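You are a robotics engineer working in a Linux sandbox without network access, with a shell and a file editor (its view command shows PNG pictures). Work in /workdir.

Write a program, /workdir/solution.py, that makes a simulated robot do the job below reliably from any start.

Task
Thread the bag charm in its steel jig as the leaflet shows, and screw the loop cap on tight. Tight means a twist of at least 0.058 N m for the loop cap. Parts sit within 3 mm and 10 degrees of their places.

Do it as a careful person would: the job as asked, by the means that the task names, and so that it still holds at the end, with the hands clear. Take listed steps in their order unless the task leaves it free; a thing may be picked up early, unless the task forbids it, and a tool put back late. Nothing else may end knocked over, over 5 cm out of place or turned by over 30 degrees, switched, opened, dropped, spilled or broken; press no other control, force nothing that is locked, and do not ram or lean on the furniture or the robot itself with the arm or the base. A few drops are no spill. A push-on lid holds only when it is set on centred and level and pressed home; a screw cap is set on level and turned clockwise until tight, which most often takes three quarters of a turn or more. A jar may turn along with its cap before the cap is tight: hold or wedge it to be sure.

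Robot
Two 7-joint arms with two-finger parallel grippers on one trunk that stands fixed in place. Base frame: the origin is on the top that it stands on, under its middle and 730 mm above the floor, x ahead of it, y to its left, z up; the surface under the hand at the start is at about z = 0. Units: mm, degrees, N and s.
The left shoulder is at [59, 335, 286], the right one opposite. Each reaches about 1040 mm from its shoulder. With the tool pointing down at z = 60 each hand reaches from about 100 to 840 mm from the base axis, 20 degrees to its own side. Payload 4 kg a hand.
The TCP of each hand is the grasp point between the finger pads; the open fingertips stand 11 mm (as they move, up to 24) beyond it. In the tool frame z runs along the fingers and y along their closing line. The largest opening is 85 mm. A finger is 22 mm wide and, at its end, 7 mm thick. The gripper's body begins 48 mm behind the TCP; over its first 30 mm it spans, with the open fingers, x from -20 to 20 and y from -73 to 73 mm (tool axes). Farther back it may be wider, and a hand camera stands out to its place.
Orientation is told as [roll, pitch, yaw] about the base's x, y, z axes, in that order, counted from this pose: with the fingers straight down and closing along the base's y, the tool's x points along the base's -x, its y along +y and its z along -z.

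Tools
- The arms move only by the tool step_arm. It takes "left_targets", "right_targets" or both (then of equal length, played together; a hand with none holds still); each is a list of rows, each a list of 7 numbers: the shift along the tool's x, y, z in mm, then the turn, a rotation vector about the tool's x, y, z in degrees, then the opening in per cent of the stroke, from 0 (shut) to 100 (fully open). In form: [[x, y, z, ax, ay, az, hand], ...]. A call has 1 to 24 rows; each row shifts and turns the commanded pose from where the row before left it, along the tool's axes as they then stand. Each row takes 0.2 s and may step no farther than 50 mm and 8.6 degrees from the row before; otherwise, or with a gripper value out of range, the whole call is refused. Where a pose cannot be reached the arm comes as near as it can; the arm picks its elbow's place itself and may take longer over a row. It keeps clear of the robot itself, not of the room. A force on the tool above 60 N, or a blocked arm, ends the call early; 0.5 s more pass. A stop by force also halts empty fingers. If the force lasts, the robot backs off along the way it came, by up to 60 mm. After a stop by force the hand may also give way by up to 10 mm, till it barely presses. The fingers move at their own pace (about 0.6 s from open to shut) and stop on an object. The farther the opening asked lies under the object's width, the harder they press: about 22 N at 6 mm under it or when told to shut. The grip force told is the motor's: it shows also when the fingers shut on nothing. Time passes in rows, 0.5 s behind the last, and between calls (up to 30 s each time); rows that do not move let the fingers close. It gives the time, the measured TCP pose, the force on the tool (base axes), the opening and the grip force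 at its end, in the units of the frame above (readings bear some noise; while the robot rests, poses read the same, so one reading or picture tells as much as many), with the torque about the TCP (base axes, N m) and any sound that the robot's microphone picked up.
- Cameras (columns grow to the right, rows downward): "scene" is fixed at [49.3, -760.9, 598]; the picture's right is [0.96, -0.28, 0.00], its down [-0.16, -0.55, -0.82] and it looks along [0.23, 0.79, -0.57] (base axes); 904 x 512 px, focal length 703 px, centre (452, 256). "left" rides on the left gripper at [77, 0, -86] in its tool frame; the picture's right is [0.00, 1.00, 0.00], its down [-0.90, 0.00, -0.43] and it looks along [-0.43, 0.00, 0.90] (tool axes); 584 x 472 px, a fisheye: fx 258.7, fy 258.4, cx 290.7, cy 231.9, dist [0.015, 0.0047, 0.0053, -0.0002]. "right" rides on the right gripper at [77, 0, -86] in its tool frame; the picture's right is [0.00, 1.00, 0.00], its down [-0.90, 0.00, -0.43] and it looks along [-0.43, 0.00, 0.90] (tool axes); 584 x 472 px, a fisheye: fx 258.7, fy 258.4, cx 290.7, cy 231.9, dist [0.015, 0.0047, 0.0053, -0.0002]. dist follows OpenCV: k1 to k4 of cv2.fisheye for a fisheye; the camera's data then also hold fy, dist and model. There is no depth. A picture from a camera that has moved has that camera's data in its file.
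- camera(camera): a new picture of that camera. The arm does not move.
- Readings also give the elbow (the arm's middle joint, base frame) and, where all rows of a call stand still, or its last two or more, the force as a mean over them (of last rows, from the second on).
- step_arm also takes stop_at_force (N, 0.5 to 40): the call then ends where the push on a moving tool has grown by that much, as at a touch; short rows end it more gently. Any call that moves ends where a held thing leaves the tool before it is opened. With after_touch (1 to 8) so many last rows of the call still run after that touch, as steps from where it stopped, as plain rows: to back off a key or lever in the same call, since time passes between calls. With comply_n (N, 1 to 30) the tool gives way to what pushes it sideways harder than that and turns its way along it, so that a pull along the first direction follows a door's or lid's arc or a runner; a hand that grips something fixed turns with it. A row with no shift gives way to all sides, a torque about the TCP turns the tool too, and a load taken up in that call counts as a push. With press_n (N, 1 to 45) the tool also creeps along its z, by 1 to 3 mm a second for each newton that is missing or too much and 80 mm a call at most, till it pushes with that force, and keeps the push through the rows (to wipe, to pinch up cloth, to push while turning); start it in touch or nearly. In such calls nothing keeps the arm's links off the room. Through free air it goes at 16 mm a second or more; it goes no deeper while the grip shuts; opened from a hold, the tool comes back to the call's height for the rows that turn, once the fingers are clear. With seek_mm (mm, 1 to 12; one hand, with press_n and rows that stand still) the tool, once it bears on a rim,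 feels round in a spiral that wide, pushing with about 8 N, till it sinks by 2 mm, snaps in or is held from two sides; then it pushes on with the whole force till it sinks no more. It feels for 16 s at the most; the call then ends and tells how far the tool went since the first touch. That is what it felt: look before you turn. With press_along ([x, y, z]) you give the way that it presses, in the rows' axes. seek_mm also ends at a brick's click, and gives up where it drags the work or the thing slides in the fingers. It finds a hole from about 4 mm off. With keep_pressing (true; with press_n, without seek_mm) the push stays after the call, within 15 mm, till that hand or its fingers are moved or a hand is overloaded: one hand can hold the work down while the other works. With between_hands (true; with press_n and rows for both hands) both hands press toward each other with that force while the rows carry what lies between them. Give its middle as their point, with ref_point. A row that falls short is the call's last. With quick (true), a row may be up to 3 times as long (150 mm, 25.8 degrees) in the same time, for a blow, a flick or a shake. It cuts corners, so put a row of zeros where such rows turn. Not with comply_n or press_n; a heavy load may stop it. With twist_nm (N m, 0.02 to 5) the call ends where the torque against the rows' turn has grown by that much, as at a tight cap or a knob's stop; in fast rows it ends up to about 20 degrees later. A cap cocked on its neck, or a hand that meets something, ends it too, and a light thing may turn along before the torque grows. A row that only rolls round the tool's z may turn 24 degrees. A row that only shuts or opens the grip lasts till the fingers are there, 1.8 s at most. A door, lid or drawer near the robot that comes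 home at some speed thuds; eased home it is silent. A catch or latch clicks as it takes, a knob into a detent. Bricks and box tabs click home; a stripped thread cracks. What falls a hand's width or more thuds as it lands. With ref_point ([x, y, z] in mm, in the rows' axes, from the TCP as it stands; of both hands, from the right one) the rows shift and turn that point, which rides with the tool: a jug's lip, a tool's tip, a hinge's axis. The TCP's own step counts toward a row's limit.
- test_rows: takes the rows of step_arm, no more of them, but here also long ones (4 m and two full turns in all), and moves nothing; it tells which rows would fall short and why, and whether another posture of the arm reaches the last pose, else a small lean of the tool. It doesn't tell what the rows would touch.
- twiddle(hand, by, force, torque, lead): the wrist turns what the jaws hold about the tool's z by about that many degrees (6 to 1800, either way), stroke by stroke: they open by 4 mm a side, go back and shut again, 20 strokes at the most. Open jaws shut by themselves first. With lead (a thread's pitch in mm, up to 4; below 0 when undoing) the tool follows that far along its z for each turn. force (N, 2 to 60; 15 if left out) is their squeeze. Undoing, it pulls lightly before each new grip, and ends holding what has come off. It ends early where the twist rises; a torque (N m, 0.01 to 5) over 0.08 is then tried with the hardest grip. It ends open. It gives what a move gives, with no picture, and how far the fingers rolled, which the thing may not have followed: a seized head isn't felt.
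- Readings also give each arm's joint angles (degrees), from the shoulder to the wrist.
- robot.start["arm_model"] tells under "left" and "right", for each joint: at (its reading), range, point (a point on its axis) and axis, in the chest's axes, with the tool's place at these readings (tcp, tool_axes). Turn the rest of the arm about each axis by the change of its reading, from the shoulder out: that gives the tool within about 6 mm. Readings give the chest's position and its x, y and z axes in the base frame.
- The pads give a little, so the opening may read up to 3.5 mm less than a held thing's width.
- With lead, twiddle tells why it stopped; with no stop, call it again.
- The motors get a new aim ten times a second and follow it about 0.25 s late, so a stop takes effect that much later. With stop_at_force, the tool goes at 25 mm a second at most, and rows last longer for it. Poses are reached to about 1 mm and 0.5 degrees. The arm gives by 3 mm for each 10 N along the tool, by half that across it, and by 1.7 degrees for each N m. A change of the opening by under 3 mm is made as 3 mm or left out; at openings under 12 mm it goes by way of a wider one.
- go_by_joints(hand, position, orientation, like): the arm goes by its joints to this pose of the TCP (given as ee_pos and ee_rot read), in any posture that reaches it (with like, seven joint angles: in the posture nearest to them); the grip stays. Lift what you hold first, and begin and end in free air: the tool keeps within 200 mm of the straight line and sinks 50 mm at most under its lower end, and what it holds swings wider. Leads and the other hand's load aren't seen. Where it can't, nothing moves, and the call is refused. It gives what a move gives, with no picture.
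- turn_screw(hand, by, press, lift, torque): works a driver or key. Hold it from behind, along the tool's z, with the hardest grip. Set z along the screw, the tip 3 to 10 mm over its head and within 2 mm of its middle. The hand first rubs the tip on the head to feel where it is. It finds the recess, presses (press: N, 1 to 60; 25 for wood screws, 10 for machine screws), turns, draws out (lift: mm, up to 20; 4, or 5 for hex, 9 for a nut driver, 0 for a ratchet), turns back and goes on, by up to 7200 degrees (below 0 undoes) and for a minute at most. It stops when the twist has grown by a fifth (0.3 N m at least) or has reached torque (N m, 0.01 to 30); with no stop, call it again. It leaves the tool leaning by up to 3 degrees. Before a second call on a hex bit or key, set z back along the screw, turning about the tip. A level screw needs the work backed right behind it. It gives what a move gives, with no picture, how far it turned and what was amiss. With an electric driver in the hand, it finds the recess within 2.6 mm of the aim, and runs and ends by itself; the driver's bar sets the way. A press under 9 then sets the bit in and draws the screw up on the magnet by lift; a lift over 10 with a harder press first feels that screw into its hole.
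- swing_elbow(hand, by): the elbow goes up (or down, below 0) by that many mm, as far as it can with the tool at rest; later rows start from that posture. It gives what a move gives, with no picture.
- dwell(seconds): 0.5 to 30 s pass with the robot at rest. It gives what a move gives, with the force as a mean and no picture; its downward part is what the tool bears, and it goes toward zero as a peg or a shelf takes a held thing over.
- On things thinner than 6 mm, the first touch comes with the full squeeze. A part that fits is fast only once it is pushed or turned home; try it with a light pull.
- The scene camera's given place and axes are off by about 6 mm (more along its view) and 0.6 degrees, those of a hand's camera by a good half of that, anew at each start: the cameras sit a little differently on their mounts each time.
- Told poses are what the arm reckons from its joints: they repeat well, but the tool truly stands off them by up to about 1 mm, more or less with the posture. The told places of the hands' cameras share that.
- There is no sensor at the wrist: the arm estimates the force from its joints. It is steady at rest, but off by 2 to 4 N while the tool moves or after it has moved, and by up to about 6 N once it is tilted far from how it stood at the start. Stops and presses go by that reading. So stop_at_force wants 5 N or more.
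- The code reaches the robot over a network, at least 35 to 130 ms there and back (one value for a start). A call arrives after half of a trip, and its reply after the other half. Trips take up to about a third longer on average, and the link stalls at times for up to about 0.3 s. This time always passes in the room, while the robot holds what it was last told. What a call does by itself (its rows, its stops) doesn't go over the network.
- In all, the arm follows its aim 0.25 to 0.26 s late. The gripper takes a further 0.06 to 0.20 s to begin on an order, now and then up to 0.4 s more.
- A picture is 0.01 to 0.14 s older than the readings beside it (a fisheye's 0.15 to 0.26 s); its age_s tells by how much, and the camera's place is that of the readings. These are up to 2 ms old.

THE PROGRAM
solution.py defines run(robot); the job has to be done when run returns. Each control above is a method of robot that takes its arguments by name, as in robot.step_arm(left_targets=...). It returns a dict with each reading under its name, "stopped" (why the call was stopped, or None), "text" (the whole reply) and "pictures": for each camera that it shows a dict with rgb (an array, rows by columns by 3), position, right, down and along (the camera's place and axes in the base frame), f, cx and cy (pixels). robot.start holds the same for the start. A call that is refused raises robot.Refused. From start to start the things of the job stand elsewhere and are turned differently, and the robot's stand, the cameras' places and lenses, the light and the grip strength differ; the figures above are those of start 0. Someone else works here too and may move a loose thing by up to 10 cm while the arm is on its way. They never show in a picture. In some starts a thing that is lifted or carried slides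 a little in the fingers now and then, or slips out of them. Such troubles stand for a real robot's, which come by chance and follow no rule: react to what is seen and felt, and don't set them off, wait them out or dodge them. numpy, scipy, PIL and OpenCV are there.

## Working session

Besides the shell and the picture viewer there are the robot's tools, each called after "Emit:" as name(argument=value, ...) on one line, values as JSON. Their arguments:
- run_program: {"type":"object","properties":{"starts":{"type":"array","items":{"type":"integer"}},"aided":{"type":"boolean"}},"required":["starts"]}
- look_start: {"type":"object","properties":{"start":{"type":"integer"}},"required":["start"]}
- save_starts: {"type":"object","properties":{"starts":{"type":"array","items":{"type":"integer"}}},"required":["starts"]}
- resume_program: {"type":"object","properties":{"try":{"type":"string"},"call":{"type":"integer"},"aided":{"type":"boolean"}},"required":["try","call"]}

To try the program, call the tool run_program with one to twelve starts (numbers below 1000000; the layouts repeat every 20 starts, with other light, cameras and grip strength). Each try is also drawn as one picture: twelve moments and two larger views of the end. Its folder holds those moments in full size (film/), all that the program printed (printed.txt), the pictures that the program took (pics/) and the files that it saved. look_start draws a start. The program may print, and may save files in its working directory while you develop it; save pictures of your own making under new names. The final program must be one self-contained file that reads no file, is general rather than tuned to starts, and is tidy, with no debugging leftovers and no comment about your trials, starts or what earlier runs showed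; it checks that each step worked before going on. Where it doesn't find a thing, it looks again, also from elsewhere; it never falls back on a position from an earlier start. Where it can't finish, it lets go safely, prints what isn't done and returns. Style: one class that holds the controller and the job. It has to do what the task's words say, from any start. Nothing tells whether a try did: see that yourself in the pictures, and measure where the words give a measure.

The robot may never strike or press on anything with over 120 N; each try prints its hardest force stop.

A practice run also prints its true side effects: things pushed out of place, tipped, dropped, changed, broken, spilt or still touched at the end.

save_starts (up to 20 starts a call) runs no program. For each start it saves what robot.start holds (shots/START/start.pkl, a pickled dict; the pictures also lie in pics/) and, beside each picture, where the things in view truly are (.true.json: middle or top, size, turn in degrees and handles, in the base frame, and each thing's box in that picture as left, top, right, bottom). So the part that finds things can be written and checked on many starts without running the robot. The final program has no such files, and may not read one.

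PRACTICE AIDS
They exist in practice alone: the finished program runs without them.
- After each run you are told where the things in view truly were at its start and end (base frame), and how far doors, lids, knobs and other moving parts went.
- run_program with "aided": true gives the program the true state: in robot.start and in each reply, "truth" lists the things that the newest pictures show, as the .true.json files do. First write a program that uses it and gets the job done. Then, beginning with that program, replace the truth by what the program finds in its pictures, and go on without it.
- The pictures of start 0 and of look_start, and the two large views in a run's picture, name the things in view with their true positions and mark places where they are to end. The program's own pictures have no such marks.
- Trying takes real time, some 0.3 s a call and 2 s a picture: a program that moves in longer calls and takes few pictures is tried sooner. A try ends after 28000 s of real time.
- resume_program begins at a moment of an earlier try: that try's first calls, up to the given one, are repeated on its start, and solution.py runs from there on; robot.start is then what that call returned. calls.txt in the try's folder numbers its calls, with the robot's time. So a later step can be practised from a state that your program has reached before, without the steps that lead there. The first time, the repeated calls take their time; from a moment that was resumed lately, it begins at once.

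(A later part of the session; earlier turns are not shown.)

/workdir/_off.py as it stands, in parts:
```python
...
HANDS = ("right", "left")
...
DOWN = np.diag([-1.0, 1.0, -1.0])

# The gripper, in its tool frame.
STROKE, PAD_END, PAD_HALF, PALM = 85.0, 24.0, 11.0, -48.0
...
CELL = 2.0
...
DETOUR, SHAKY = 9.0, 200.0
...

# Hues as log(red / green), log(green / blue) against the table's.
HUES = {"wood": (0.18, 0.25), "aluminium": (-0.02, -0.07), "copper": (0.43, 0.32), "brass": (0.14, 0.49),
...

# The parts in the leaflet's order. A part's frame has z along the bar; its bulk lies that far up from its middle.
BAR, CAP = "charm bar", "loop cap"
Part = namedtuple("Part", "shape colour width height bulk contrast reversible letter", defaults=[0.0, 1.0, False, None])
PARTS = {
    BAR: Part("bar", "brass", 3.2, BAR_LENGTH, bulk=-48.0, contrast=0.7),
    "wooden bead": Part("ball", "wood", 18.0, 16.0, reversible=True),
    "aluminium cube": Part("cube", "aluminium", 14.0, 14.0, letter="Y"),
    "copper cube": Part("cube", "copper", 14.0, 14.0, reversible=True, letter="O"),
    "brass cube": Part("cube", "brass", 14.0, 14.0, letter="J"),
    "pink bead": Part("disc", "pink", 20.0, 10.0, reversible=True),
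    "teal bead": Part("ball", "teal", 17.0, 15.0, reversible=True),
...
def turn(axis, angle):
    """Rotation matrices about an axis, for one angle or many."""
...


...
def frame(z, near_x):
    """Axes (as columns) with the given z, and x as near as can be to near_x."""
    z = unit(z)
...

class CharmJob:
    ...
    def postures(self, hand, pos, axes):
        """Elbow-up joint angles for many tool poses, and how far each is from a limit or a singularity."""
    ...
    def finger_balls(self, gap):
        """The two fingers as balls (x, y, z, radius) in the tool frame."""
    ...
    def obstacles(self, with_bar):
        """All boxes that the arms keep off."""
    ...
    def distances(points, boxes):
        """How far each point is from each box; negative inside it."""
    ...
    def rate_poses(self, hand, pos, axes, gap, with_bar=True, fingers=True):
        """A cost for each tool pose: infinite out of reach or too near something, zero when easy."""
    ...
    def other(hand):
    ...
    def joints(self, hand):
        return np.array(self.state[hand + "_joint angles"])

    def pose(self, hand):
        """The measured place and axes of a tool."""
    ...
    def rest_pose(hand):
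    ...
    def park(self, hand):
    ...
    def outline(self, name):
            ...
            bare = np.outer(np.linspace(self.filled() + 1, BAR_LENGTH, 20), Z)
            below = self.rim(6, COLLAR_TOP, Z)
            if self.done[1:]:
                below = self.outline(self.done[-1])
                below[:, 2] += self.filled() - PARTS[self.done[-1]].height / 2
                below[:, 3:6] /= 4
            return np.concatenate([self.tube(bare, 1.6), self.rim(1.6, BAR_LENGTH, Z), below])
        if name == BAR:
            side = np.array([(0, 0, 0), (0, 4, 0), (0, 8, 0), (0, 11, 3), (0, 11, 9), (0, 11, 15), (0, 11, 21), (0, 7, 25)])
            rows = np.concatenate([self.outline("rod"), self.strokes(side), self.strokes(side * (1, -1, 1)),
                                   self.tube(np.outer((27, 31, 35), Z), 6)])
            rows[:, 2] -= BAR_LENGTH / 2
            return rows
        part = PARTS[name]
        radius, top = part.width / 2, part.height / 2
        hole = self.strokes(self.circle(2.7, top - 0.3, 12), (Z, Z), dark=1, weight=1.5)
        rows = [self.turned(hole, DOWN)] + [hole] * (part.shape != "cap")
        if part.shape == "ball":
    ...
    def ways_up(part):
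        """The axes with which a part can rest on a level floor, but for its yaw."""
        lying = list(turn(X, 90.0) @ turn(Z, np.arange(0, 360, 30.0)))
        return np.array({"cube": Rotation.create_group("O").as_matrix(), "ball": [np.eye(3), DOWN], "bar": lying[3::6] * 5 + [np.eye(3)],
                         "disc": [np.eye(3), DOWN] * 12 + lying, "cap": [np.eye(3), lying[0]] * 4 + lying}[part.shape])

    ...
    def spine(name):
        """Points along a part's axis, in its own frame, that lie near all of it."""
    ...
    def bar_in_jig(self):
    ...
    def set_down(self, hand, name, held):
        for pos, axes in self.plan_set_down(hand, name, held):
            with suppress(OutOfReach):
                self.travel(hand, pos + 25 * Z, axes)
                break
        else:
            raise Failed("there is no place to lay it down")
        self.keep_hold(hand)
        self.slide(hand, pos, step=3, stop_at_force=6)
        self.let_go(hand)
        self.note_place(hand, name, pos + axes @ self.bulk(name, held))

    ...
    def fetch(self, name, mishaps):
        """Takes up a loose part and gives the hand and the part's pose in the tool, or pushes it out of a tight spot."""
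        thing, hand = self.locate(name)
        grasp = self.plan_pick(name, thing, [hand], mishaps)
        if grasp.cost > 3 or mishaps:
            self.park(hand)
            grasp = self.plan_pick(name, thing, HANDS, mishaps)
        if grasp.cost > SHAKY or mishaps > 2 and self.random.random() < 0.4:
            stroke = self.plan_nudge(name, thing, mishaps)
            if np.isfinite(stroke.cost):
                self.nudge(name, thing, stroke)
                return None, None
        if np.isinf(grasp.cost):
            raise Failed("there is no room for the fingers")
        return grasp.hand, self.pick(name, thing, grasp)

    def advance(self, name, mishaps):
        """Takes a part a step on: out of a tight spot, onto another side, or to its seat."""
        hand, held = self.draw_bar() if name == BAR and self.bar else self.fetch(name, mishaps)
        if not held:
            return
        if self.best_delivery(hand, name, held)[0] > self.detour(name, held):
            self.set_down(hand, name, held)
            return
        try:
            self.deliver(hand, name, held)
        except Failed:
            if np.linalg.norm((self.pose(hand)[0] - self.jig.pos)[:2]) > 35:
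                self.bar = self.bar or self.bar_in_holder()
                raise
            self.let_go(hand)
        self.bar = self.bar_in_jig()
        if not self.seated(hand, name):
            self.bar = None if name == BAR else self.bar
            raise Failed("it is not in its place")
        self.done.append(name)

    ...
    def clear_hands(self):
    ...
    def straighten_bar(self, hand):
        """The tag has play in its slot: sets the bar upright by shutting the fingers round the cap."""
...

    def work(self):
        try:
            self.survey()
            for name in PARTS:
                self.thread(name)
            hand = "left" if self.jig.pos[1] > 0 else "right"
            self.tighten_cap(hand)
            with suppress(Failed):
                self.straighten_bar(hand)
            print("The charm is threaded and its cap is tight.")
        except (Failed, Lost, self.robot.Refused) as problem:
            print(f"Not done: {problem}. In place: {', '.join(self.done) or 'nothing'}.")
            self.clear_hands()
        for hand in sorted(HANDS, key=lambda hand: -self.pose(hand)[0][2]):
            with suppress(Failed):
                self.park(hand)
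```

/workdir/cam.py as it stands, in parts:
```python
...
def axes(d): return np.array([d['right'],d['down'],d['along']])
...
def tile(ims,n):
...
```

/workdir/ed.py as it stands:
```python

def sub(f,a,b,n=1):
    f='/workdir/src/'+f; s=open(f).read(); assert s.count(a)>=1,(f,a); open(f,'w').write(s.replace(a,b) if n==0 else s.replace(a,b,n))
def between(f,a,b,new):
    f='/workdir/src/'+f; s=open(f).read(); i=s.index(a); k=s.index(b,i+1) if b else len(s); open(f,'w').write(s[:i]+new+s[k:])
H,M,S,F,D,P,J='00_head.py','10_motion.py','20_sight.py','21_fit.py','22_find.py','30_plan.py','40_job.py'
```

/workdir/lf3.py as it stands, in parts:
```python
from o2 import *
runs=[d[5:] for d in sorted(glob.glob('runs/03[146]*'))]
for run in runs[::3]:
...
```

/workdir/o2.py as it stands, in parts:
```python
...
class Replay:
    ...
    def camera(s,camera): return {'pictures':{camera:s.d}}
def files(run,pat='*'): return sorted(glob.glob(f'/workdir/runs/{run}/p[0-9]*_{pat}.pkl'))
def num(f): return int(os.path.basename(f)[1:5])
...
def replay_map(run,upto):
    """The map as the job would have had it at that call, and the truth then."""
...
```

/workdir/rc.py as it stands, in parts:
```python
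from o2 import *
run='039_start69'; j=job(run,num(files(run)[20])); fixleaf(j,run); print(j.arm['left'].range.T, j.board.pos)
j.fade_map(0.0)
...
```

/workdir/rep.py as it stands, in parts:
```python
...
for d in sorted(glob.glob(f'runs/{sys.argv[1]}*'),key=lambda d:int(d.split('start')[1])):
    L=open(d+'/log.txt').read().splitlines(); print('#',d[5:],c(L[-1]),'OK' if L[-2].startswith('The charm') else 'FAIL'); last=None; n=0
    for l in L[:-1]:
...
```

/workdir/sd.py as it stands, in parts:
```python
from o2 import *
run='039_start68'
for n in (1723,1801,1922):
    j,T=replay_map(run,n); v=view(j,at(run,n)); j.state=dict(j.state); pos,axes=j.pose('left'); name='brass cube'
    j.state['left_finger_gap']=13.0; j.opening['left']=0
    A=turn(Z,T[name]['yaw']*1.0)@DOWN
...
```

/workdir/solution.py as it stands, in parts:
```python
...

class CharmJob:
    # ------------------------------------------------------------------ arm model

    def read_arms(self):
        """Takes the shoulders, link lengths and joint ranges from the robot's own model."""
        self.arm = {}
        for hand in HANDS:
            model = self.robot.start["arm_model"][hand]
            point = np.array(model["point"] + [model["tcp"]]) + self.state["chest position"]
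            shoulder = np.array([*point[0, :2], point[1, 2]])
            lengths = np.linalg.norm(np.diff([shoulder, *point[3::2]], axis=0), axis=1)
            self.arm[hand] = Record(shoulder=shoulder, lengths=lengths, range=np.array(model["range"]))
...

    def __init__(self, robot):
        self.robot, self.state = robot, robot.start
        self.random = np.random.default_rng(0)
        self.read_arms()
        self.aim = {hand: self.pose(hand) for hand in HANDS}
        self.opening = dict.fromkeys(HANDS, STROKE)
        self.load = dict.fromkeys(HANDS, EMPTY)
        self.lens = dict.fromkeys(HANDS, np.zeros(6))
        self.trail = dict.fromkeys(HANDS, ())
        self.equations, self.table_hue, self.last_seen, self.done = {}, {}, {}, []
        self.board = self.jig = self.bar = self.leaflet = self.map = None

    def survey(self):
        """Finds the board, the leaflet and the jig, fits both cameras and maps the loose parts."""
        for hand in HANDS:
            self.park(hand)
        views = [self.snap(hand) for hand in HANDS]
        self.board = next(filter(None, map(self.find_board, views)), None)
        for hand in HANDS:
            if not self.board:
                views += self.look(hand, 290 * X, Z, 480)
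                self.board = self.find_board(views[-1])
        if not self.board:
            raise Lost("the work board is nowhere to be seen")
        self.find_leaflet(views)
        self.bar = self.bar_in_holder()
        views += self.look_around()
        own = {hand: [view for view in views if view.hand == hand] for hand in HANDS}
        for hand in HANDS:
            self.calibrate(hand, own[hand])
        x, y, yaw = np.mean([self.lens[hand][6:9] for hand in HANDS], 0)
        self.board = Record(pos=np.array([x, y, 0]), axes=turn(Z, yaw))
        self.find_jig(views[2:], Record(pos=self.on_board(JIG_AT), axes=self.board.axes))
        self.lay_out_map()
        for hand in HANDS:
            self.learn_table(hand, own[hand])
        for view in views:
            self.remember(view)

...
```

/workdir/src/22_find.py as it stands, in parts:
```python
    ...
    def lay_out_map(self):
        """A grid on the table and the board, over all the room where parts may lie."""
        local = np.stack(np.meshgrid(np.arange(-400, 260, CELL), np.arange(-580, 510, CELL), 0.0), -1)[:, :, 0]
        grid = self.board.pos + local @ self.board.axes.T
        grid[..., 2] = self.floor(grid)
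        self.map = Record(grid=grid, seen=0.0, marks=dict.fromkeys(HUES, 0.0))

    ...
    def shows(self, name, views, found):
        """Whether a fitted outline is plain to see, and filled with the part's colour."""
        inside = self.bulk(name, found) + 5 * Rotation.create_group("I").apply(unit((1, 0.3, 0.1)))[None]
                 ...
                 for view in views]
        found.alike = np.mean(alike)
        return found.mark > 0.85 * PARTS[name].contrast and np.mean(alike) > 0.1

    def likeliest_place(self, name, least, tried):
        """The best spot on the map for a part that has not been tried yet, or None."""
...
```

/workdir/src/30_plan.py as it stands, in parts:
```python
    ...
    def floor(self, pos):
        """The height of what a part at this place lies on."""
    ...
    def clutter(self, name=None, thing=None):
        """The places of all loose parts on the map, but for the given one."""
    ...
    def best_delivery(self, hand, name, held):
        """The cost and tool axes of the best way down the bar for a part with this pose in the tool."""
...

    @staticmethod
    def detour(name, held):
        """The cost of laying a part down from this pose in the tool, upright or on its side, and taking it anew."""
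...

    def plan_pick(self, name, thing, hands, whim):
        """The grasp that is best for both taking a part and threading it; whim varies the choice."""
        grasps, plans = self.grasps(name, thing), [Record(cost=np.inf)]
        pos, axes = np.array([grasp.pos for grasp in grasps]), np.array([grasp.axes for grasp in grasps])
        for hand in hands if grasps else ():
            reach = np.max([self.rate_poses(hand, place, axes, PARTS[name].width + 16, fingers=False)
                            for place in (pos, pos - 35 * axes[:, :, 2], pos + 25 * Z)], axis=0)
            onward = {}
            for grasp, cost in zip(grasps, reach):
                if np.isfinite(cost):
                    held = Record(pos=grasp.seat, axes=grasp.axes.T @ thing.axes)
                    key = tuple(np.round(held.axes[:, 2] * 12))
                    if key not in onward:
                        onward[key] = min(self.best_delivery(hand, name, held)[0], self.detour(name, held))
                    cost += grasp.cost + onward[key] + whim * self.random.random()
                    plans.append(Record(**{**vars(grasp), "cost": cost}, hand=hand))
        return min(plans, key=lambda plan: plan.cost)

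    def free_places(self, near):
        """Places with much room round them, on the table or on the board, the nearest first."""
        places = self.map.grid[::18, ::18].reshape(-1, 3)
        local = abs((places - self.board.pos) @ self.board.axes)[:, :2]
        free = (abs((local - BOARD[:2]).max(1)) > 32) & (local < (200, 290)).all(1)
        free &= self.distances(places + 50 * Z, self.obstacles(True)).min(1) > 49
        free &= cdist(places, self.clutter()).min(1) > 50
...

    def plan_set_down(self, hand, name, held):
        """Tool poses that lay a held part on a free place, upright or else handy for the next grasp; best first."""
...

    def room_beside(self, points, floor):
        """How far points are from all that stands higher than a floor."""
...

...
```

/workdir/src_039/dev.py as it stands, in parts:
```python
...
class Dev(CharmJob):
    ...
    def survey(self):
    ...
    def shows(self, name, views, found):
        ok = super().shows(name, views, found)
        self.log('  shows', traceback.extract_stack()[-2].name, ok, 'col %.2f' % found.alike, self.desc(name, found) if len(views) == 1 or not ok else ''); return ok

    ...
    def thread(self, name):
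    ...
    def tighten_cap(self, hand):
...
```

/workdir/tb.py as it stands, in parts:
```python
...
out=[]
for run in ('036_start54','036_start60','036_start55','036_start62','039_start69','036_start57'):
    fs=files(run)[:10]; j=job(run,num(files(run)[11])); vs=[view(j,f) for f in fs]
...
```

```bash
cd /workdir; cat > sd2.py <<'E'
from o2 import *
run='039_start68'; n=1801
j,T=replay_map(run,n); name='brass cube'; j.state=dict(j.state); j.state['left_finger_gap']=13.0; j.opening['left']=0
places=np.array(j.free_places(np.array([290,-206,0.])))
print(places[:,:2].round().tolist())
for hand in HANDS:
  o=j.other(hand); j.state[o+'_joint angles']=j.postures(o,*j.rest_pose(o))[0][0]; j.state[o+'_ee_pos']=j.rest_pose(o)[0]
  for tilt in (45,60,-45,-60):
    A=np.array([turn(Z,y)@DOWN@turn(Y,float(tilt)) for y in range(0,360,30)]); seat=np.array([-np.sign(A[0,2,0])*-5.7,0,20.7])
    tips=j.finger_balls(13); drop=max((tips[:,3]-(tips[:,:3]-seat)@A[0,2]).max()+1-7.5,0)
    P=(places[:,None]+(7.5+drop)*Z-A@seat).reshape(-1,3); AA=np.tile(A,(len(places),1,1))
    c=np.max([j.rate_poses(hand,p,AA,30,fingers=False) for p in (P,P-35*AA[:,:,2],P+25*Z)],0)
    print(hand,tilt,'cam up' if A[0,2,0]>0 else 'cam down','drop %.1f'%drop,np.isfinite(c).sum(),'of',len(c),'min %.1f'%c.min(),'first',np.flatnonzero(np.isfinite(c))[:5]//12)
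E
python3 sd2.py
```

```text
[[237.0, -216.0], [345.0, -216.0], [201.0, -216.0], [165.0, -216.0], [238.0, -72.0], [129.0, -216.0], [274.0, -36.0], [238.0, -36.0], [93.0, -215.0], [274.0, 0.0], [274.0, 36.0], [57.0, -107.0], [21.0, -215.0], [21.0, -143.0], [274.0, 72.0], [21.0, -107.0], [274.0, 108.0], [238.0, 108.0], [130.0, 108.0], [58.0, 109.0], [22.0, 109.0], [58.0, 145.0], [22.0, 145.0], [58.0, 181.0], [22.0, 181.0], [58.0, 217.0], [274.0, 288.0], [310.0, 288.0], [238.0, 288.0], [22.0, 217.0], [58.0, 253.0], [130.0, 288.0], [274.0, 324.0], [310.0, 324.0], [22.0, 253.0], [94.0, 289.0], [238.0, 324.0], [346.0, 324.0], [202.0, 324.0], [382.0, 324.0], [166.0, 324.0], [58.0, 289.0], [130.0, 324.0], [22.0, 289.0], [94.0, 325.0], [58.0, 325.0], [22.0, 325.0]]
right 45 cam up drop 7.6 65 of 564 min 0.1 first [1 4 6 7 9]
right 60 cam up drop 9.6 6 of 564 min 1.6 first [ 6 11 32 33 37]
right -45 cam down drop 7.6 32 of 564 min 0.5 first [0 0 1 1 2]
right -60 cam down drop 9.6 0 of 564 min inf first []
left 45 cam up drop 7.6 44 of 564 min 0.1 first [0 0 0 0 1]
left 60 cam up drop 9.6 11 of 564 min 1.3 first [ 1  6  8  9 10]
left -45 cam down drop 7.6 41 of 564 min 0.2 first [2 2 3 4 4]
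left -60 cam down drop 9.6 0 of 564 min inf first []
```

```bash
cd /workdir; cat > rg.py <<'E'
from o2 import *
import collections
runs=['036_start54','039_start68','036_start60','039_start69','036_start55','036_start62','036_start57','036_start53']
k0=int(sys.argv[1]); stat=collections.defaultdict(list)
for run in runs[k0::2]:
    j,T=replay_map(run,num(files(run)[11])); j.state=dict(j.state); j.bar=j.bar_in_jig(); g=np.random.default_rng(1)
    def put(h,pos,axes):
        j.state[h+'_joint angles']=j.postures(h,pos,axes)[0][0]; j.state[h+'_ee_pos']=pos; j.state[h+'_ee_rot']=Rotation.from_matrix(axes@DOWN).as_euler('xyz',degrees=True)
    for name,way in [('brass cube',DOWN),('brass cube',turn(X,90.)),(CAP,turn(X,90.)),('pink bead',turn(X,90.)),('wooden bead',turn(X,90.)),(BAR,None)]*3:
        j.done=list(PARTS)[:list(PARTS).index(name)]; part=PARTS[name]; j.bar=None if name==BAR else j.bar_in_jig()
        if name==BAR: way=j.ways_up(part)[0]
        while True:
            p=j.jig.pos+(*g.normal(0,110,2),0); A=turn(Z,g.uniform(0,360))@way
            p[2]=j.floor(p)+(6 if name==BAR else part.width/2); P=p+j.spine(name)@A.T
            if j.room_beside(P,j.floor(p)).min()>22 and cdist(P,j.clutter()).min()>30 and (j.floor(P)==j.floor(p)).all() and p[0]>20: break
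        thing=Record(pos=p,axes=A); seq=''
        for step in range(8):
            for h in HANDS: put(h,*j.rest_pose(h))
            gr=j.plan_pick(name,thing,HANDS,0)
            if gr.cost>SHAKY: seq+='N'; break
            h=gr.hand; held=Record(pos=gr.seat,axes=gr.axes.T@thing.axes); put(h,gr.pos+25*Z,gr.axes); j.state[h+'_finger_gap']=gr.width-1
            if j.best_delivery(h,name,held)[0]<=j.detour(name,held): seq+='D'; break
            o=next(j.plan_set_down(h,name,held),None)
            if o is None: seq+='X'; break
            p=o[0]+o[1]@held.pos; A=o[1]@held.axes; up=abs(A[2,2])>0.5; p[2]=j.floor(p)+(part.height if up else max(part.width,12))/2
            thing=Record(pos=p,axes=A); seq+='u' if A[2,2]>0.5 else 'd' if up else 's'
        stat[name+' %d'%round(way[2,2])].append(seq)
for k,v in stat.items(): print(k,*v)
E
(python3 rg.py 0 > a0.txt & python3 rg.py 1 > a1.txt; wait); cat a0.txt a1.txt
```

```text
brass cube -1 dddddddd dddddddd dddddddd sD dsD sD sD sD sD dsD dsD sD
brass cube 0 sD uD sD sD sD D sD sD D sD sD sD
loop cap 0 D D sD D D D D D sD D D D
pink bead 0 D D D sD D D sD D D D D D
wooden bead 0 X X X D D D D D X D D D
charm bar 0 D D sD D D D N N sD D sD D
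brass cube -1 dddddddd dddddddd dsD sD dddddddd sD dsD sD sD sD dddddddd dddddddd
brass cube 0 sD sD sD sD sD D sD sD D D sD sD
loop cap 0 D D sD D sD D sD D D sD D D
pink bead 0 N D D sD D sD D D D D D D
wooden bead 0 D D X D D X D D D D D D
charm bar 0 D D D D N N D sD sD D N sD
```

```bash
cd /workdir; cat > e1.py <<'E'
from ed import *
between(P,'    @staticmethod\n    def detour','    def free_places','''    def plan_pick(self, name, thing, hands, whim):
        """The grasp that is best for taking a part and then threading it, or laying it down for a better grasp;
        whim varies the choice."""
        grasps, plans = self.grasps(name, thing), []
        pos, axes = np.array([grasp.pos for grasp in grasps]), np.array([grasp.axes for grasp in grasps])
        for hand in hands if grasps else ():
            reach = np.max([self.rate_poses(hand, place, axes, PARTS[name].width + 16, fingers=False)
                            for place in (pos, pos - 35 * axes[:, :, 2], pos + 25 * Z)], axis=0)
            plans += [Record(**{**vars(grasp), "cost": grasp.cost + cost + whim * self.random.random()}, hand=hand)
                      for grasp, cost in zip(grasps, reach)]
        best, known = Record(cost=np.inf), {}
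        for onward, least in ((self.best_delivery, 0), (partial(self.best_set_down, near=thing.pos), DETOUR)):
            for plan in sorted(plans, key=lambda plan: plan.cost):
                if plan.cost + least >= best.cost:
                    break
                held = Record(pos=plan.seat, axes=plan.axes.T @ thing.axes)
                key = (least, plan.hand, *np.round(held.axes[:, 2] * (6 if least else 12)))
                if key not in known:
                    known[key] = onward(plan.hand, name, held)[0]
                if plan.cost + known[key] < best.cost:
                    best = Record(**{**vars(plan), "cost": plan.cost + known[key]})
        return best

''')
between(P,'    def plan_set_down','    def room_beside','''    def best_set_down(self, hand, name, held, near):
        """The cost of laying a held part on a free place, upright or else handy for the next grasp, and some tool
        poses for it, the best first."""
        part, places, options = PARTS[name], self.free_places(near), []
        tips, yaws = self.finger_balls(part.width), np.arange(0, 90 if part.shape == "cube" else 360, 30.0)
        for way_up, yawed in product(np.unique(self.ways_up(part), axis=0), turn(Z, yaws)):
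            goal = yawed @ way_up
            axes, top = goal @ held.axes.T, goal[:, 2] * (-1 if part.reversible and goal[2, 2] < -0.5 else 1)
            if axes[2, 2] < -0.42:
                rest = (part.height if abs(top[2]) > 0.5 else max(part.width, 12)) / 2 + 0.5
                drop = max((tips[:, 3] - (tips[:, :3] - held.pos) @ axes[2]).max() + 1 - rest, 0)
                steps = 2 if abs(top[2]) < 0.5 else 1 if top[2] > 0 and name != BAR else 4
                cost = steps * DETOUR + 3 * (1 + axes[2, 2]) + drop / 5
                again = frame(-1.01 * Z - top, goal[:, 0] if abs(top[2]) > 0.5 else top)
                options += [(place + (rest + drop) * Z, axes, again, cost + rank / 15)
                            for rank, place in enumerate(places[:24] + places[24::3])]
        if not options:
            return np.inf, []
        middles, axes, again, cost = map(np.array, zip(*options))
        pos, clutter = middles - axes @ held.pos, self.clutter()
        cost += np.max([self.rate_poses(hand, place, axes, part.width + 16, fingers=False)
                        for place in (pos, pos - 35 * axes[:, :, 2], pos + 25 * Z)], axis=0)
        regrasps = [self.rate_poses(hand, middles - 20 * again[:, :, 2], again @ turn(Z, roll), 30, fingers=False)
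                    for roll in (0.0, 180.0)]
        cost += np.minimum(np.minimum(*regrasps), DETOUR)
        for point in self.spine(name):
            places = middles + axes @ held.axes @ point
            crowded = cdist(places, clutter).min(1) < 28
            crowded |= self.distances(places + 20 * Z, self.obstacles(True)).min(1) < 24
            cost += DETOUR * (crowded | (self.floor(places) != self.floor(middles)))
        return cost.min(), [(pos[i], axes[i]) for i in np.argsort(cost)[:30:3] if np.isfinite(cost[i])]

''')
sub(J,'in self.plan_set_down(hand, name, held):','in self.best_set_down(hand, name, held, self.pose(hand)[0])[1]:')
sub(J,'''        if self.best_delivery(hand, name, held)[0] > self.detour(name, held):
''','''        direct = self.best_delivery(hand, name, held)[0]
        if direct > DETOUR and direct >= self.best_set_down(hand, name, held, self.pose(hand)[0])[0]:
''')
s=open('rg.py').read()
s=s.replace("if j.best_delivery(h,name,held)[0]<=j.detour(name,held): seq+='D'; break","c,os_=j.best_set_down(h,name,held,gr.pos)\n            if j.best_delivery(h,name,held)[0]<c: seq+='D'; break").replace("next(j.plan_set_down(h,name,held),None)","next(iter(os_),None)")
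s=s.replace("gr=j.plan_pick(name,thing,HANDS,0)","t=time.time(); gr=j.plan_pick(name,thing,HANDS,0); TT[name].append(time.time()-t)").replace("k0=int","TT=collections.defaultdict(list); k0=int")+"print({k:'%.1f/%.1f'%(np.mean(v),max(v)) for k,v in TT.items()})\n"
open('rg.py','w').write(s)
E
python3 e1.py; (OMP_NUM_THREADS=1 python3 rg.py 0 > a0.txt & OMP_NUM_THREADS=1 python3 rg.py 1 > a1.txt; wait); cat a0.txt a1.txt
```

```text
brass cube -1 dsD dddddddd ssD sD sD sD sD sD sD sD dsD sD
brass cube 0 sD sD sD sD sD D sD sD D sD sD sD
loop cap 0 D D sD D D D D D sD D D D
pink bead 0 D D D sD D D sD D D D D D
wooden bead 0 N N N D D D D D N D D D
charm bar 0 D D sD D D D N N sD D sD D
{'brass cube': '1.0/3.1', 'loop cap': '1.5/6.0', 'pink bead': '0.8/3.3', 'wooden bead': '0.5/0.8', 'charm bar': '0.6/2.9'}
brass cube -1 dsD sD sN sD dsD sD sD sD sD sD dsD sD
brass cube 0 sD sD sD sD sD D sD sD D D sD sD
loop cap 0 D D sD D sD D sD D D sD D D
pink bead 0 N D D sD D sD D D D D D D
wooden bead 0 D D N D D N D D D D D D
charm bar 0 D D D D N N D sD sD D N sD
{'brass cube': '0.9/2.8', 'loop cap': '1.1/3.4', 'pink bead': '0.9/3.2', 'wooden bead': '0.6/1.2', 'charm bar': '0.4/1.4'}
```

```bash
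cd /workdir; cat > e1.py <<'E'
from ed import *
sub(P,'''                again = frame(-1.01 * Z - top, goal[:, 0] if abs(top[2]) > 0.5 else top)
''','''                side = top if abs(top[2]) < 0.5 else goal[:, 0]
                again = frame(-Z - side * (top[2] < 0.5), side)
''')
sub(P,'cost += np.minimum(np.minimum(*regrasps), DETOUR)','cost += np.minimum(np.minimum(*regrasps), DETOUR) + self.random.random(len(cost)) / 2')
between(F,'        return np.array({"cube": Rotation','    @staticmethod\n    def bulk','''        ways = {"cube": Rotation.create_group("O").as_matrix(), "bar": lying[3::6] * 5 + [np.eye(3)],
                "cap": [np.eye(3), lying[0]] * 4 + lying}
        return np.array(ways.get(part.shape, [np.eye(3), DOWN] * 12 + lying))

''')
E
python3 e1.py; sed -i 's/(BAR,None)\]\*3/(BAR,None)]*int(sys.argv[2])/' rg.py; (OMP_NUM_THREADS=1 python3 rg.py 0 6 > a0.txt & OMP_NUM_THREADS=1 python3 rg.py 1 6 > a1.txt; wait); cat a0.txt a1.txt
```

```text
brass cube -1 dsD dsD ssD N sD ssD sD sD sD sD sD sD sD sD sD sD sD sD sD dsD sD sD sD sD
brass cube 0 sD sD sD sD sD uD sD sD D D D D sD sD D sD D sD sD sD sD D sD suD
loop cap 0 D D sD sD sD N D D D sD sD D D D sD sD N sD D D D sD sD D
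pink bead 0 D D D D D D sD D D D D D sD D D D D D D D D D D D
wooden bead 0 sD sD sD D D sD D D D D D D D D sD D D D D D D D D D
charm bar 0 D D sD sD D D D D D D sD sD N N sD sD sD D D sD D D D D
{'brass cube': '0.9/3.0', 'loop cap': '1.4/5.5', 'pink bead': '0.7/3.1', 'wooden bead': '0.7/3.7', 'charm bar': '0.6/2.7'}
brass cube -1 dsD sD sN sD sD ssD sD dsD sD sD sD sD sD sD sD sD sD sD sD dssD sD sD sD sD
brass cube 0 sD sD sD D sD uD sD sD D D sD D sD sD D sD D D D sD sD sD sD D
loop cap 0 D D sD D sD N D sD D D sD D sD D D D D sD sD D D sD D D
pink bead 0 N D D D N D sD D sD D D D D D D D D D D D D D D D
wooden bead 0 D D sD D D sD D D sD N sD D D D D D D sD D D D D D D
charm bar 0 D D D sD D D D N N sD sD N D sD sD sD D D D N sD D D D
{'brass cube': '0.9/2.8', 'loop cap': '1.2/6.1', 'pink bead': '0.8/3.3', 'wooden bead': '1.1/5.1', 'charm bar': '0.4/1.8'}
```

```bash
cd /workdir; grep -n "detour\|plan_set_down\|mask_bar" src/*.py | grep -v aided; cat > al.py <<'E'
from o2 import *
k0=int(sys.argv[1]); seen=set(); runs=[]
for d in sorted(glob.glob('runs/03[146]*'),reverse=True):
    s=int(d.split('start')[1])%20
    if s not in seen: seen.add(s); runs.append(d[5:])
for run in runs[k0::2]:
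    j,T=replay_map(run,num(files(run)[11])); j.state=dict(j.state); j.bar=j.bar_in_jig(); out=[]
    def put(h,pos,axes):
        j.state[h+'_joint angles']=j.postures(h,pos,axes)[0][0]; j.state[h+'_ee_pos']=pos; j.state[h+'_ee_rot']=Rotation.from_matrix(axes@DOWN).as_euler('xyz',degrees=True)
    for h in HANDS: put(h,*j.rest_pose(h))
    for name in list(PARTS)[1:]:
        j.done=list(PARTS)[:list(PARTS).index(name)]; t=T[name]; p=np.array(t['centre'],float)
        if name==CAP: p-=6*Z
        if t['tilt']>5: out.append('tilt'); continue
        g=j.plan_pick(name,Record(pos=p,axes=turn(Z,float(t['yaw']))),HANDS,0)
        pl=j.likeliest_place(name,0.25,[]); out.append('%.1f%s'%(g.cost,'' if pl is not None and np.linalg.norm((pl-p)[:2])<6 else '?'))
    print(run,*out)
E
(OMP_NUM_THREADS=1 python3 al.py 0 > a0.txt & OMP_NUM_THREADS=1 python3 al.py 1 > a1.txt; wait); cat a0.txt a1.txt
```

```text
036_start66 3.0 0.4 0.0 0.7 tilt 0.0 tilt
036_start62 tilt 0.4 tilt 0.4? 0.4 0.0 tilt
036_start59 0.1 0.0 0.0 0.7? 0.4 0.0 tilt
036_start57 0.0 0.0 0.0 0.0 0.5 0.0 tilt
036_start55 0.1 0.1 0.0 0.0? 0.0 0.0 tilt
036_start53 0.1 tilt 0.0 0.0 tilt 0.0 tilt
034_start51 0.1 0.0 0.0 0.2 0.0 0.0 tilt
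034_start49 0.1 0.1 1.1? 0.0 0.0 tilt tilt
034_start47 0.1 inf 0.0? 1.8? 2.2 0.0 tilt
034_start44 tilt 0.1 0.0 tilt 0.0 0.6 tilt
036_start63 0.1 tilt 0.0 0.0 0.0 0.0 tilt
036_start60 0.4 0.1 0.0 0.0? 0.2 0.0 tilt
036_start58 0.6 3.2 0.0 0.0 0.5 0.1 tilt
036_start56 0.0 0.0 0.0 0.0? 0.4 0.0 tilt
036_start54 0.1 0.3 0.0 0.3 1.8 0.0 tilt
036_start52 0.1 0.4 0.0 0.0 0.1 0.0 tilt
034_start50 15.6 0.1 0.0 0.0? 0.0 0.0 tilt
034_start48 1.4 237.8 1.7 0.1 0.1 0.0 tilt
034_start45 0.1 0.0 0.0 0.0? 0.4 1.2 tilt
034_start41 0.2 0.0 0.0 3.4? 1.7 0.0 tilt
```

```bash
cd /workdir; for r in 034_start47 031_start27 039_start67 034_start48 034_start50; do echo "# $r"; sed -n '/== alum/,/== copper/p' runs/$r/log.txt | grep -v "shows\|fit pink\|held\|bar tip" | sed 's/  */ /g; s/\[ /[/g' | cut -c1-150 | head -12; done; sed -n '/== wooden/,/== alum/p' runs/034_start50/log.txt | grep "plan\|fit" | cut -c1-150
```

```text
# 034_start47
95 207 == aluminium cube
109 236 fit aluminium cube [100, 105, 109] [81.2 77.2 7. ] m 1.09 tilt 0 yaw 155 err [0.2 0.2 0. ] T yaw -117 tilt 0
109 236 plan inf 0.5s
111 250 plan inf 1.4s
122 274 NUDGE [81.2 77.2 7. ] (array([62., 100., 7.]), 'T yaw -135 tilt 0')
135 304 fit aluminium cube [128, 132, 135] [61.1 99.9 7. ] m 1.43 tilt 0 yaw 135 err [-0.9 -0.1 0. ] T yaw -135 tilt 0
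135 304 plan 3.9 left seat [-1.6 0. 19.6] z [0.1 0.1 -1. ] gap 30.0 0.3s
137 317 plan 0.4 right seat [0. 0. 18.5] z [0. 0. -1.] gap 30.0 0.4s
142 326 hover [61.1 100. 7. ] m 1.91 tilt 0 yaw 135 err [-0.9 -0. 0. ] T yaw -135 tilt 0
156 348 pecks [0.4 -0.3 -11.4]
163 368 == copper cube
# 031_start27
94 208 == aluminium cube
108 240 fit aluminium cube [99, 104, 108] [81.3 77.5 7. ] m 1.78 tilt 0 yaw -117 err [0.3 0.5 0. ] T yaw -117 tilt 0
108 240 plan inf 0.3s
110 252 plan inf 0.7s
121 277 NUDGE [81.3 77.5 7. ] (array([61., 100., 7.]), 'T yaw -135 tilt 0')
133 306 fit aluminium cube [126, 129, 133] [60.9 100.7 7. ] m 1.50 tilt 0 yaw -136 err [-0.1 0.7 0. ] T yaw -135 tilt 0
133 306 plan 3.7 left seat [-1.6 0. 19.6] z [0.1 0.1 -1. ] gap 30.0 0.8s
136 324 plan 0.3 right seat [0. 0. 18.5] z [-0. 0. -1.] gap 30.0 0.7s
142 332 hover [60.7 100.4 7. ] m 2.21 tilt 0 yaw -136 err [-0.3 0.4 0. ] T yaw -135 tilt 0
155 358 pecks [-0.2 -0.2 -11. ]
162 370 == copper cube
# 039_start67
152 347 == aluminium cube
166 378 fit aluminium cube [157, 161, 166] [81. 77. 7.] m 1.28 tilt 0 yaw 60 err [-0. -0. 0.] T yaw -117 tilt 0
166 378 plan inf 0.7s
168 392 plan inf 0.3s
179 421 NUDGE [81. 77. 7.] (array([69., 117., 7.]), 'T yaw -114 tilt 0')
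194 470 fit aluminium cube [185, 189, 194] [68.9 117. 7. ] m 1.11 tilt 0 yaw 63 err [-0.1 0. 0. ] T yaw -114 tilt 0
194 470 plan 3.2 left seat [-3.4 0. 20.4] z [-0.2 0.1 -1. ] gap 30.0 0.4s
197 484 plan 0.2 right seat [0. 0. 18.5] z [-0. 0. -1.] gap 30.0 0.4s
202 493 hover [68.8 117.2 7. ] m 1.94 tilt 0 yaw 64 err [-0.2 0.2 0. ] T yaw -114 tilt 0
 HEARD 209 thud
210 506 SETDOWN PLACED [-34.2 28.2 185. ] 2
aluminium cube: placed
# 034_start48
110 238 == aluminium cube
121 271 fit aluminium cube [115, 118, 121] [145.1 246. 7. ] m 1.57 tilt 1 yaw 47 err [0.1 -0. 0. ] T yaw 135 tilt 0
121 271 plan 248.8 left seat [-1.4 0. 28.6] z [-0.5 -0.5 -0.7] gap 30.0 0.7s
123 283 plan 6.9 right seat [-7.9 0. 22.9] z [0.3 0.4 -0.9] gap 20.0 0.3s
128 293 hover [145.6 245.4 7. ] m 2.24 tilt 1 yaw 47 err [0.6 -0.6 0. ] T yaw 135 tilt 0
141 325 pecks [-0.6 -0.3 -12. ]
149 340 == copper cube
# 034_start50
199 462 == aluminium cube
210 480 fit aluminium cube [203, 207, 210] [214.9 130.4 7. ] m 1.13 tilt 0 yaw 131 err [-0.1 0.4 0. ] T yaw -50 tilt 0
210 480 plan 1.2 left seat [1.6 0. 19.6] z [-0.1 0.1 -1. ] gap 30.0 0.7s
214 494 hover [214.7 130. 7. ] m 1.35 tilt 0 yaw 131 err [-0.3 0. 0. ] T yaw -50 tilt 0
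227 519 pecks [0.4 -0.1 -11.4]
234 531 == copper cube
174 406   fit wooden bead [167, 170, 174] [452.3  51.2  17. ] m 2.36 tilt 180 yaw 82 err [0.3 0.2 0. ] T yaw 93 tilt 0
174 406   plan 0.0 left seat [ 0.   0.  17.5] z [ 0.  0. -1.] gap 34.0 4.1s
```

```bash
cd /workdir; cat > q.py <<'E'
from o2 import *
run='034_start50'
for n in (num(files(run)[11]),174):
    j,T=replay_map(run,n); j.state=dict(j.state); j.bar=j.bar_in_jig(); j.done=[BAR]
    for h in HANDS:
        pos,axes=j.rest_pose(h); j.state[h+'_joint angles']=j.postures(h,pos,axes)[0][0]; j.state[h+'_ee_pos']=pos
    name='wooden bead'; t=T[name]; th=Record(pos=np.array(t['centre'],float),axes=np.eye(3)); print(t)
    g=j.plan_pick(name,th,HANDS,0); print(g.cost,g.hand,g.axes[:,2],g.seat)
    c=j.clutter(name,th); print(c[np.linalg.norm(c-th.pos,axis=1)<70])
E
python3 q.py
```

```text
{'name': 'wooden bead', 'centre': [452.0, 51.0, 17.0], 'size': [18.0, 18.0, 16.0], 'yaw': 93.0, 'tilt': 0, 'foot_top_z': [9.0, 25.0]}
13.722120594348787 right [ 0.  0. -1.] [ 7.   0.  17.5]
[[440.09  45.66  17.  ]
 [440.07  57.66  17.  ]
 [410.21  -4.41  17.  ]]
{'name': 'wooden bead', 'centre': [452.0, 51.0, 17.0], 'size': [18.0, 18.0, 16.0], 'yaw': 93.0, 'tilt': 0, 'foot_top_z': [9.0, 25.0]}
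0.0496150824757751 right [ 0.  0. -1.] [ 0.   0.  17.5]
[[418.21  -4.39  17.  ]]
```

```bash
cd /workdir; cat > e1.py <<'E'
from ed import *
between(H,'# The gripper, in its tool','# Hues as','''# The gripper in its tool frame: the widest opening, the pads' far end and half width, the body's front, the camera.
STROKE, PAD_END, PAD_HALF, PALM = 85.0, 24.0, 11.0, -48.0
LENS = np.array([77.0, 0.0, -86.0])
EMPTY = np.zeros((0, 4))

# The work board (half length, half width, height) and what is fitted to it, in the board's frame.
BOARD = np.array([110.0, 190.0, 9.0])
JIG_AT, HOLDER_AT = np.array([-20.0, 0.0, 0.0]), np.array([72.0, 125.0, 0.0])
PINS = [(x, y) for x in (-62.0, 0.0) for y in (-155.0, -95.0, 95.0, 155.0)] + [(72.0, -125.0)]
PLATE_TOP, JIG_TOP, SLOT_FLOOR = 19.0, 37.0, 21.0
LEAFLET_LEAN = 30.0

# The bar, measured from its foot.
BAR_LENGTH, COLLAR_TOP = 127.0, 36.0

# The cap: the TCP's height for a grip on its body and on its loop, its thread's pitch, the twist that is tight (N m),
# and the yaw to set it on with, so that its loop ends about in line with the bar's tag.
CAP_GRIP, LOOP_GRIP, PITCH, TIGHT, LOOP_YAW = 168.0, 179.0, 0.7, 0.058, 155.0

# Planning costs: laying a part down to take it anew, and a grasp that is only good for dragging.
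DETOUR, SHAKY = 9.0, 200.0

''')
sub(H,'''# The parts in the leaflet's order. A part's frame has z along the bar; its bulk lies that far up from its middle.
BAR, CAP = "charm bar", "loop cap"
Part = namedtuple("Part", "shape colour width height bulk contrast reversible letter", defaults=[0.0, 1.0, False, None])
''','''# The parts in the leaflet's order. A part's frame has z along the bar. Its bulk lies that far up from its middle,
# contrast tells how plainly its outline shows, and a reversible part may go on either way up.
BAR, CAP = "charm bar", "loop cap"
Part = namedtuple("Part", "shape colour width height bulk contrast reversible letter", defaults=[0, 1, False, None])
''')
sub(D,'''        """A grid on the table and the board, over all the room where parts may lie."""
        local = np.stack(np.meshgrid(np.arange(-400, 260, CELL), np.arange(-580, 510, CELL), 0.0), -1)[:, :, 0]
''','''        """A grid of 2 mm on the table and the board, over all the room where parts may lie."""
        local = np.stack(np.meshgrid(np.arange(-400, 260, 2.0), np.arange(-580, 510, 2.0), 0.0), -1)[:, :, 0]
''')
sub(D,'        found.alike = np.mean(alike)\n','')
sub('dev.py',"'col %.2f' % found.alike, ","")
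sub(F,'''            side = np.array([(0, 0, 0), (0, 4, 0), (0, 8, 0), (0, 11, 3), (0, 11, 9), (0, 11, 15), (0, 11, 21), (0, 7, 25)])
''','''            side = np.column_stack([np.zeros(8), (0, 4, 8, 11, 11, 11, 11, 7), (0, 0, 0, 3, 9, 15, 21, 25)])
''')
sub(J,'''        """Takes up a loose part and gives the hand and the part's pose in the tool, or pushes it out of a tight spot."""
''','''        """Takes up a loose part and gives the hand and its pose in the tool, or pushes it out of a tight spot."""
''')
between(J,'    def work(self):',None,'''    def work(self):
        """Does the whole job, or as much of it as can be done, and leaves the hands clear."""
        try:
            self.survey()
            for name in PARTS:
                self.thread(name)
            hand = "left" if self.jig.pos[1] > 0 else "right"
            self.tighten_cap(hand)
            with suppress(Failed):
                self.straighten_bar(hand)
            print("The charm is threaded and its cap is tight.")
        except (Failed, Lost, self.robot.Refused) as problem:
            undone = [f"placing the {name}" for name in PARTS if name not in self.done] + ["tightening the cap"]
            print(f"Stopped, because {problem}. Not done: {', '.join(undone)}.")
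            self.clear_hands()
        for hand in sorted(HANDS, key=lambda hand: -self.pose(hand)[0][2]):
            with suppress(Failed):
                self.park(hand)
''')
E
python3 e1.py; cat src/[0-5]*.py > final.py; awk 'length>120{print FILENAME": "FNR": "length}' src/[0-5]*.py; python3 -m pyflakes final.py 2>&1 | head; grep -n "CELL" final.py; wc -l final.py; python3 - <<'E'
import ast
t=ast.parse(open('/workdir/final.py').read())
c=[n for n in t.body if isinstance(n,ast.ClassDef) and n.name=='CharmJob'][0]
src=open('/workdir/final.py').read()
print('no doc:',[f.name for f in c.body if not ast.get_docstring(f)])
print('unused:',[f.name for f in c.body if src.count(f.name)<2])
E
```

```text
python3.13: No module named pyflakes
1556 final.py
no doc: ['tool_balls', 'on_board', 'other', 'joints', 'gap', 'rest_pose', 'park', 'play', 'shift', 'set_grip', 'sample', 'refine_lens', 'circle', 'turned', 'tube', 'box', 'bulk', 'fade_map', 'renew_map', '__init__', 'bar_in_holder', 'bar_in_jig', 'fit_bar', 'fit_jig', 'keep_hold', 'nudge', 'set_down', 'clear_hands', 'tighten_cap']
unused: ['__init__']
```

```bash
cd /workdir; cat > e1.py <<'E'
from ed import *
s=open('/workdir/src/'+J).read(); init=s[s.index('    def __init__'):s.index('    def survey')]
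sub(J,init,'')
sub(M,'class CharmJob:\n','''class CharmJob:
    """Finds each part with the hand cameras, threads it by sight and touch, and tightens the cap."""

'''+init)
def doc(f,head,text):
    s=open('/workdir/src/'+f).read(); i=s.index('    def '+head+'('); k=s.index('\n',i)+1
    open('/workdir/src/'+f,'w').write(s[:k]+'        """'+text+'"""\n'+s[k:])
doc(M,'play','Plays rows of shifts and turns with the opening that was last asked for.')
doc(S,'refine_lens',"Adds more pictures to the fit of a hand's camera.")
doc(F,'tube','The outline of a round rod through the points.')
doc(F,'box','The edges of an upright block.')
doc(D,'renew_map','Looks over the whole work area again, as things may have moved.')
doc(J,'fit_bar','How the standing bar leans.')
doc(J,'keep_hold','Checks that there is still something between the fingers.')
doc(J,'nudge','Pushes a part along with shut fingertips.')
doc(J,'set_down','Lays a held part on a free place.')
doc(J,'clear_hands','Takes the hands off whatever they hold or touch.')
doc(J,'tighten_cap','Screws the cap down and twists it tight, trying anew after a mishap.')
E
python3 e1.py; sed -i "s/'OK' if L\[-2\].startswith('The charm') else 'FAIL'/'OK' if L[-2].startswith('The charm') or 'because enough' in L[-2] else 'FAIL'/" rep.py; cat src/[0-5]*.py > solution.py; python3 -m py_compile solution.py && sed -n 1,125p solution.py
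```

```text
"""Threads the bag charm in its jig and screws the loop cap on. Units: mm, degrees, N."""
from collections import namedtuple
from contextlib import suppress
from functools import partial
from itertools import product
from types import SimpleNamespace as Record

import cv2
import numpy as np
from scipy import ndimage
from scipy.sparse.csgraph import dijkstra
from scipy.spatial.distance import cdist
from scipy.spatial.transform import Rotation

HANDS = ("right", "left")
SIDE = {"left": 1.0, "right": -1.0}
X, Y, Z = np.eye(3)
DOWN = np.diag([-1.0, 1.0, -1.0])

# The gripper in its tool frame: the widest opening, the pads' far end and half width, the body's front, the camera.
STROKE, PAD_END, PAD_HALF, PALM = 85.0, 24.0, 11.0, -48.0
LENS = np.array([77.0, 0.0, -86.0])
EMPTY = np.zeros((0, 4))

# The work board (half length, half width, height) and what is fitted to it, in the board's frame.
BOARD = np.array([110.0, 190.0, 9.0])
JIG_AT, HOLDER_AT = np.array([-20.0, 0.0, 0.0]), np.array([72.0, 125.0, 0.0])
PINS = [(x, y) for x in (-62.0, 0.0) for y in (-155.0, -95.0, 95.0, 155.0)] + [(72.0, -125.0)]
PLATE_TOP, JIG_TOP, SLOT_FLOOR = 19.0, 37.0, 21.0
LEAFLET_LEAN = 30.0

# The bar, measured from its foot.
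BAR_LENGTH, COLLAR_TOP = 127.0, 36.0

# The cap: the TCP's height for a grip on its body and on its loop, its thread's pitch, the twist that is tight (N m),
# and the yaw to set it on with, so that its loop ends about in line with the bar's tag.
CAP_GRIP, LOOP_GRIP, PITCH, TIGHT, LOOP_YAW = 168.0, 179.0, 0.7, 0.058, 155.0

# Planning costs: laying a part down to take it anew, and a grasp that is only good for dragging.
DETOUR, SHAKY = 9.0, 200.0

# Hues as log(red / green), log(green / blue) against the table's.
HUES = {"wood": (0.18, 0.25), "aluminium": (-0.02, -0.07), "copper": (0.43, 0.32), "brass": (0.14, 0.49),
        "pink": (0.41, -0.24), "teal": (-1.06, -0.1), "purple": (0.35, -0.8)}

# The parts in the leaflet's order. A part's frame has z along the bar. Its bulk lies that far up from its middle,
# contrast tells how plainly its outline shows, and a reversible part may go on either way up.
BAR, CAP = "charm bar", "loop cap"
Part = namedtuple("Part", "shape colour width height bulk contrast reversible letter", defaults=[0, 1, False, None])
PARTS = {
    BAR: Part("bar", "brass", 3.2, BAR_LENGTH, bulk=-48.0, contrast=0.7),
    "wooden bead": Part("ball", "wood", 18.0, 16.0, reversible=True),
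    "aluminium cube": Part("cube", "aluminium", 14.0, 14.0, letter="Y"),
    "copper cube": Part("cube", "copper", 14.0, 14.0, reversible=True, letter="O"),
    "brass cube": Part("cube", "brass", 14.0, 14.0, letter="J"),
    "pink bead": Part("disc", "pink", 20.0, 10.0, reversible=True),
    "teal bead": Part("ball", "teal", 17.0, 15.0, reversible=True),
    CAP: Part("cap", "brass", 14.0, 14.0, bulk=3.0),
}
LOOK_ALIKES = {BAR: ["brass cube", CAP], "aluminium cube": ["pink bead"], "brass cube": [CAP], CAP: ["brass cube"]}
LETTERS = {
    "Y": [[(0, -3.7), (0, -2), (0, -0.3), (1.25, 1.6), (2.5, 3.5)], [(0, -0.3), (-1.25, 1.6), (-2.5, 3.5)]],
    "O": [[(2.9 * np.cos(angle), 3.3 * np.sin(angle)) for angle in np.linspace(0, 2 * np.pi, 11)]],
    "J": [[(-0.6, 3.1), (1.5, 3.1), (1.5, 0.5), (1.5, -2.1), (0.7, -3.2), (-1.1, -3.2), (-2.2, -1.9)]],
}


class Failed(Exception):
    """A step that did not work."""


class OutOfReach(Failed):
    """A pose that an arm cannot take, or has no clear way to."""


class Lost(Exception):
    """A thing that cannot be found."""


def unit(v):
    v = np.asarray(v, float)
    return v / (np.linalg.norm(v, axis=-1, keepdims=True) + 1e-12)


def turn(axis, angle):
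    """Rotation matrices about an axis, for one angle or many."""
    return Rotation.from_rotvec(np.multiply.outer(angle, axis), degrees=True).as_matrix()


def heading(v):
    return np.degrees(np.arctan2(v[..., 1], v[..., 0]))


def frame(z, near_x):
    """Axes (as columns) with the given z, and x as near as can be to near_x."""
    z = unit(z)
    y = unit(np.cross(z, near_x))
    return np.stack([np.cross(y, z), y, np.broadcast_to(z, y.shape)], -1)


class CharmJob:
    # ------------------------------------------------------------------ arm model

    def read_arms(self):
        """Takes the shoulders, link lengths and joint ranges from the robot's own model."""
        self.arm = {}
        for hand in HANDS:
            model = self.robot.start["arm_model"][hand]
            point = np.array(model["point"] + [model["tcp"]]) + self.state["chest position"]
            shoulder = np.array([*point[0, :2], point[1, 2]])
            lengths = np.linalg.norm(np.diff([shoulder, *point[3::2]], axis=0), axis=1)
            self.arm[hand] = Record(shoulder=shoulder, lengths=lengths, range=np.array(model["range"]))

    def postures(self, hand, pos, axes):
        """Elbow-up joint angles for many tool poses, and how far each is from a limit or a singularity."""
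        arm, side = self.arm[hand], SIDE[hand]
        upper, fore, tool = arm.lengths
        pos, axes = np.reshape(pos, (-1, 3)), np.reshape(axes, (-1, 3, 3))
        reach = pos - tool * axes[:, :, 2] - arm.shoulder
        span, out = np.linalg.norm(reach, axis=1), np.hypot(reach[:, 0], reach[:, 1])
        swing = np.degrees(np.arctan2(reach[:, 1], reach[:, 0]))
        elbow = np.arccos(np.clip((span ** 2 - upper ** 2 - fore ** 2) / (2 * upper * fore), -1, 1))
        lean = np.arctan2(out, reach[:, 2]) - np.arctan2(fore * np.sin(elbow), upper + fore * np.cos(elbow))
        lean, elbow = np.degrees(lean), np.degrees(elbow)
        rest = np.swapaxes(turn(Z, swing) @ turn(Y, lean + elbow), 1, 2) @ axes * [-1, -1, 1]Traceback (most recent call last):
  File "/workdir/e1.py", line 4, in <module>
    sub(M,'class CharmJob:\n','''class CharmJob:
    ~~~^^^^^^^^^^^^^^^^^^^^^^^^^^^^^^^^^^^^^^^^^
        """Finds each part with the hand cameras, threads it by sight and touch, and tightens the cap."""
        ^^^^^^^^^^^^^^^^^^^^^^^^^^^^^^^^^^^^^^^^^^^^^^^^^^^^^^^^^^^^^^^^^^^^^^^^^^^^^^^^^^^^^^^^^^^^^^^^^
    
    
    '''+init)
    ^^^^^^^^^
  File "/workdir/ed.py", line 3, in sub
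    f='/workdir/src/'+f; s=open(f).read(); assert s.count(a)>=1,(f,a); open(f,'w').write(s.replace(a,b) if n==0 else s.replace(a,b,n))
                                                  ^^^^^^^^^^^^^
AssertionError: ('/workdir/src/10_motion.py', 'class CharmJob:\n')
```

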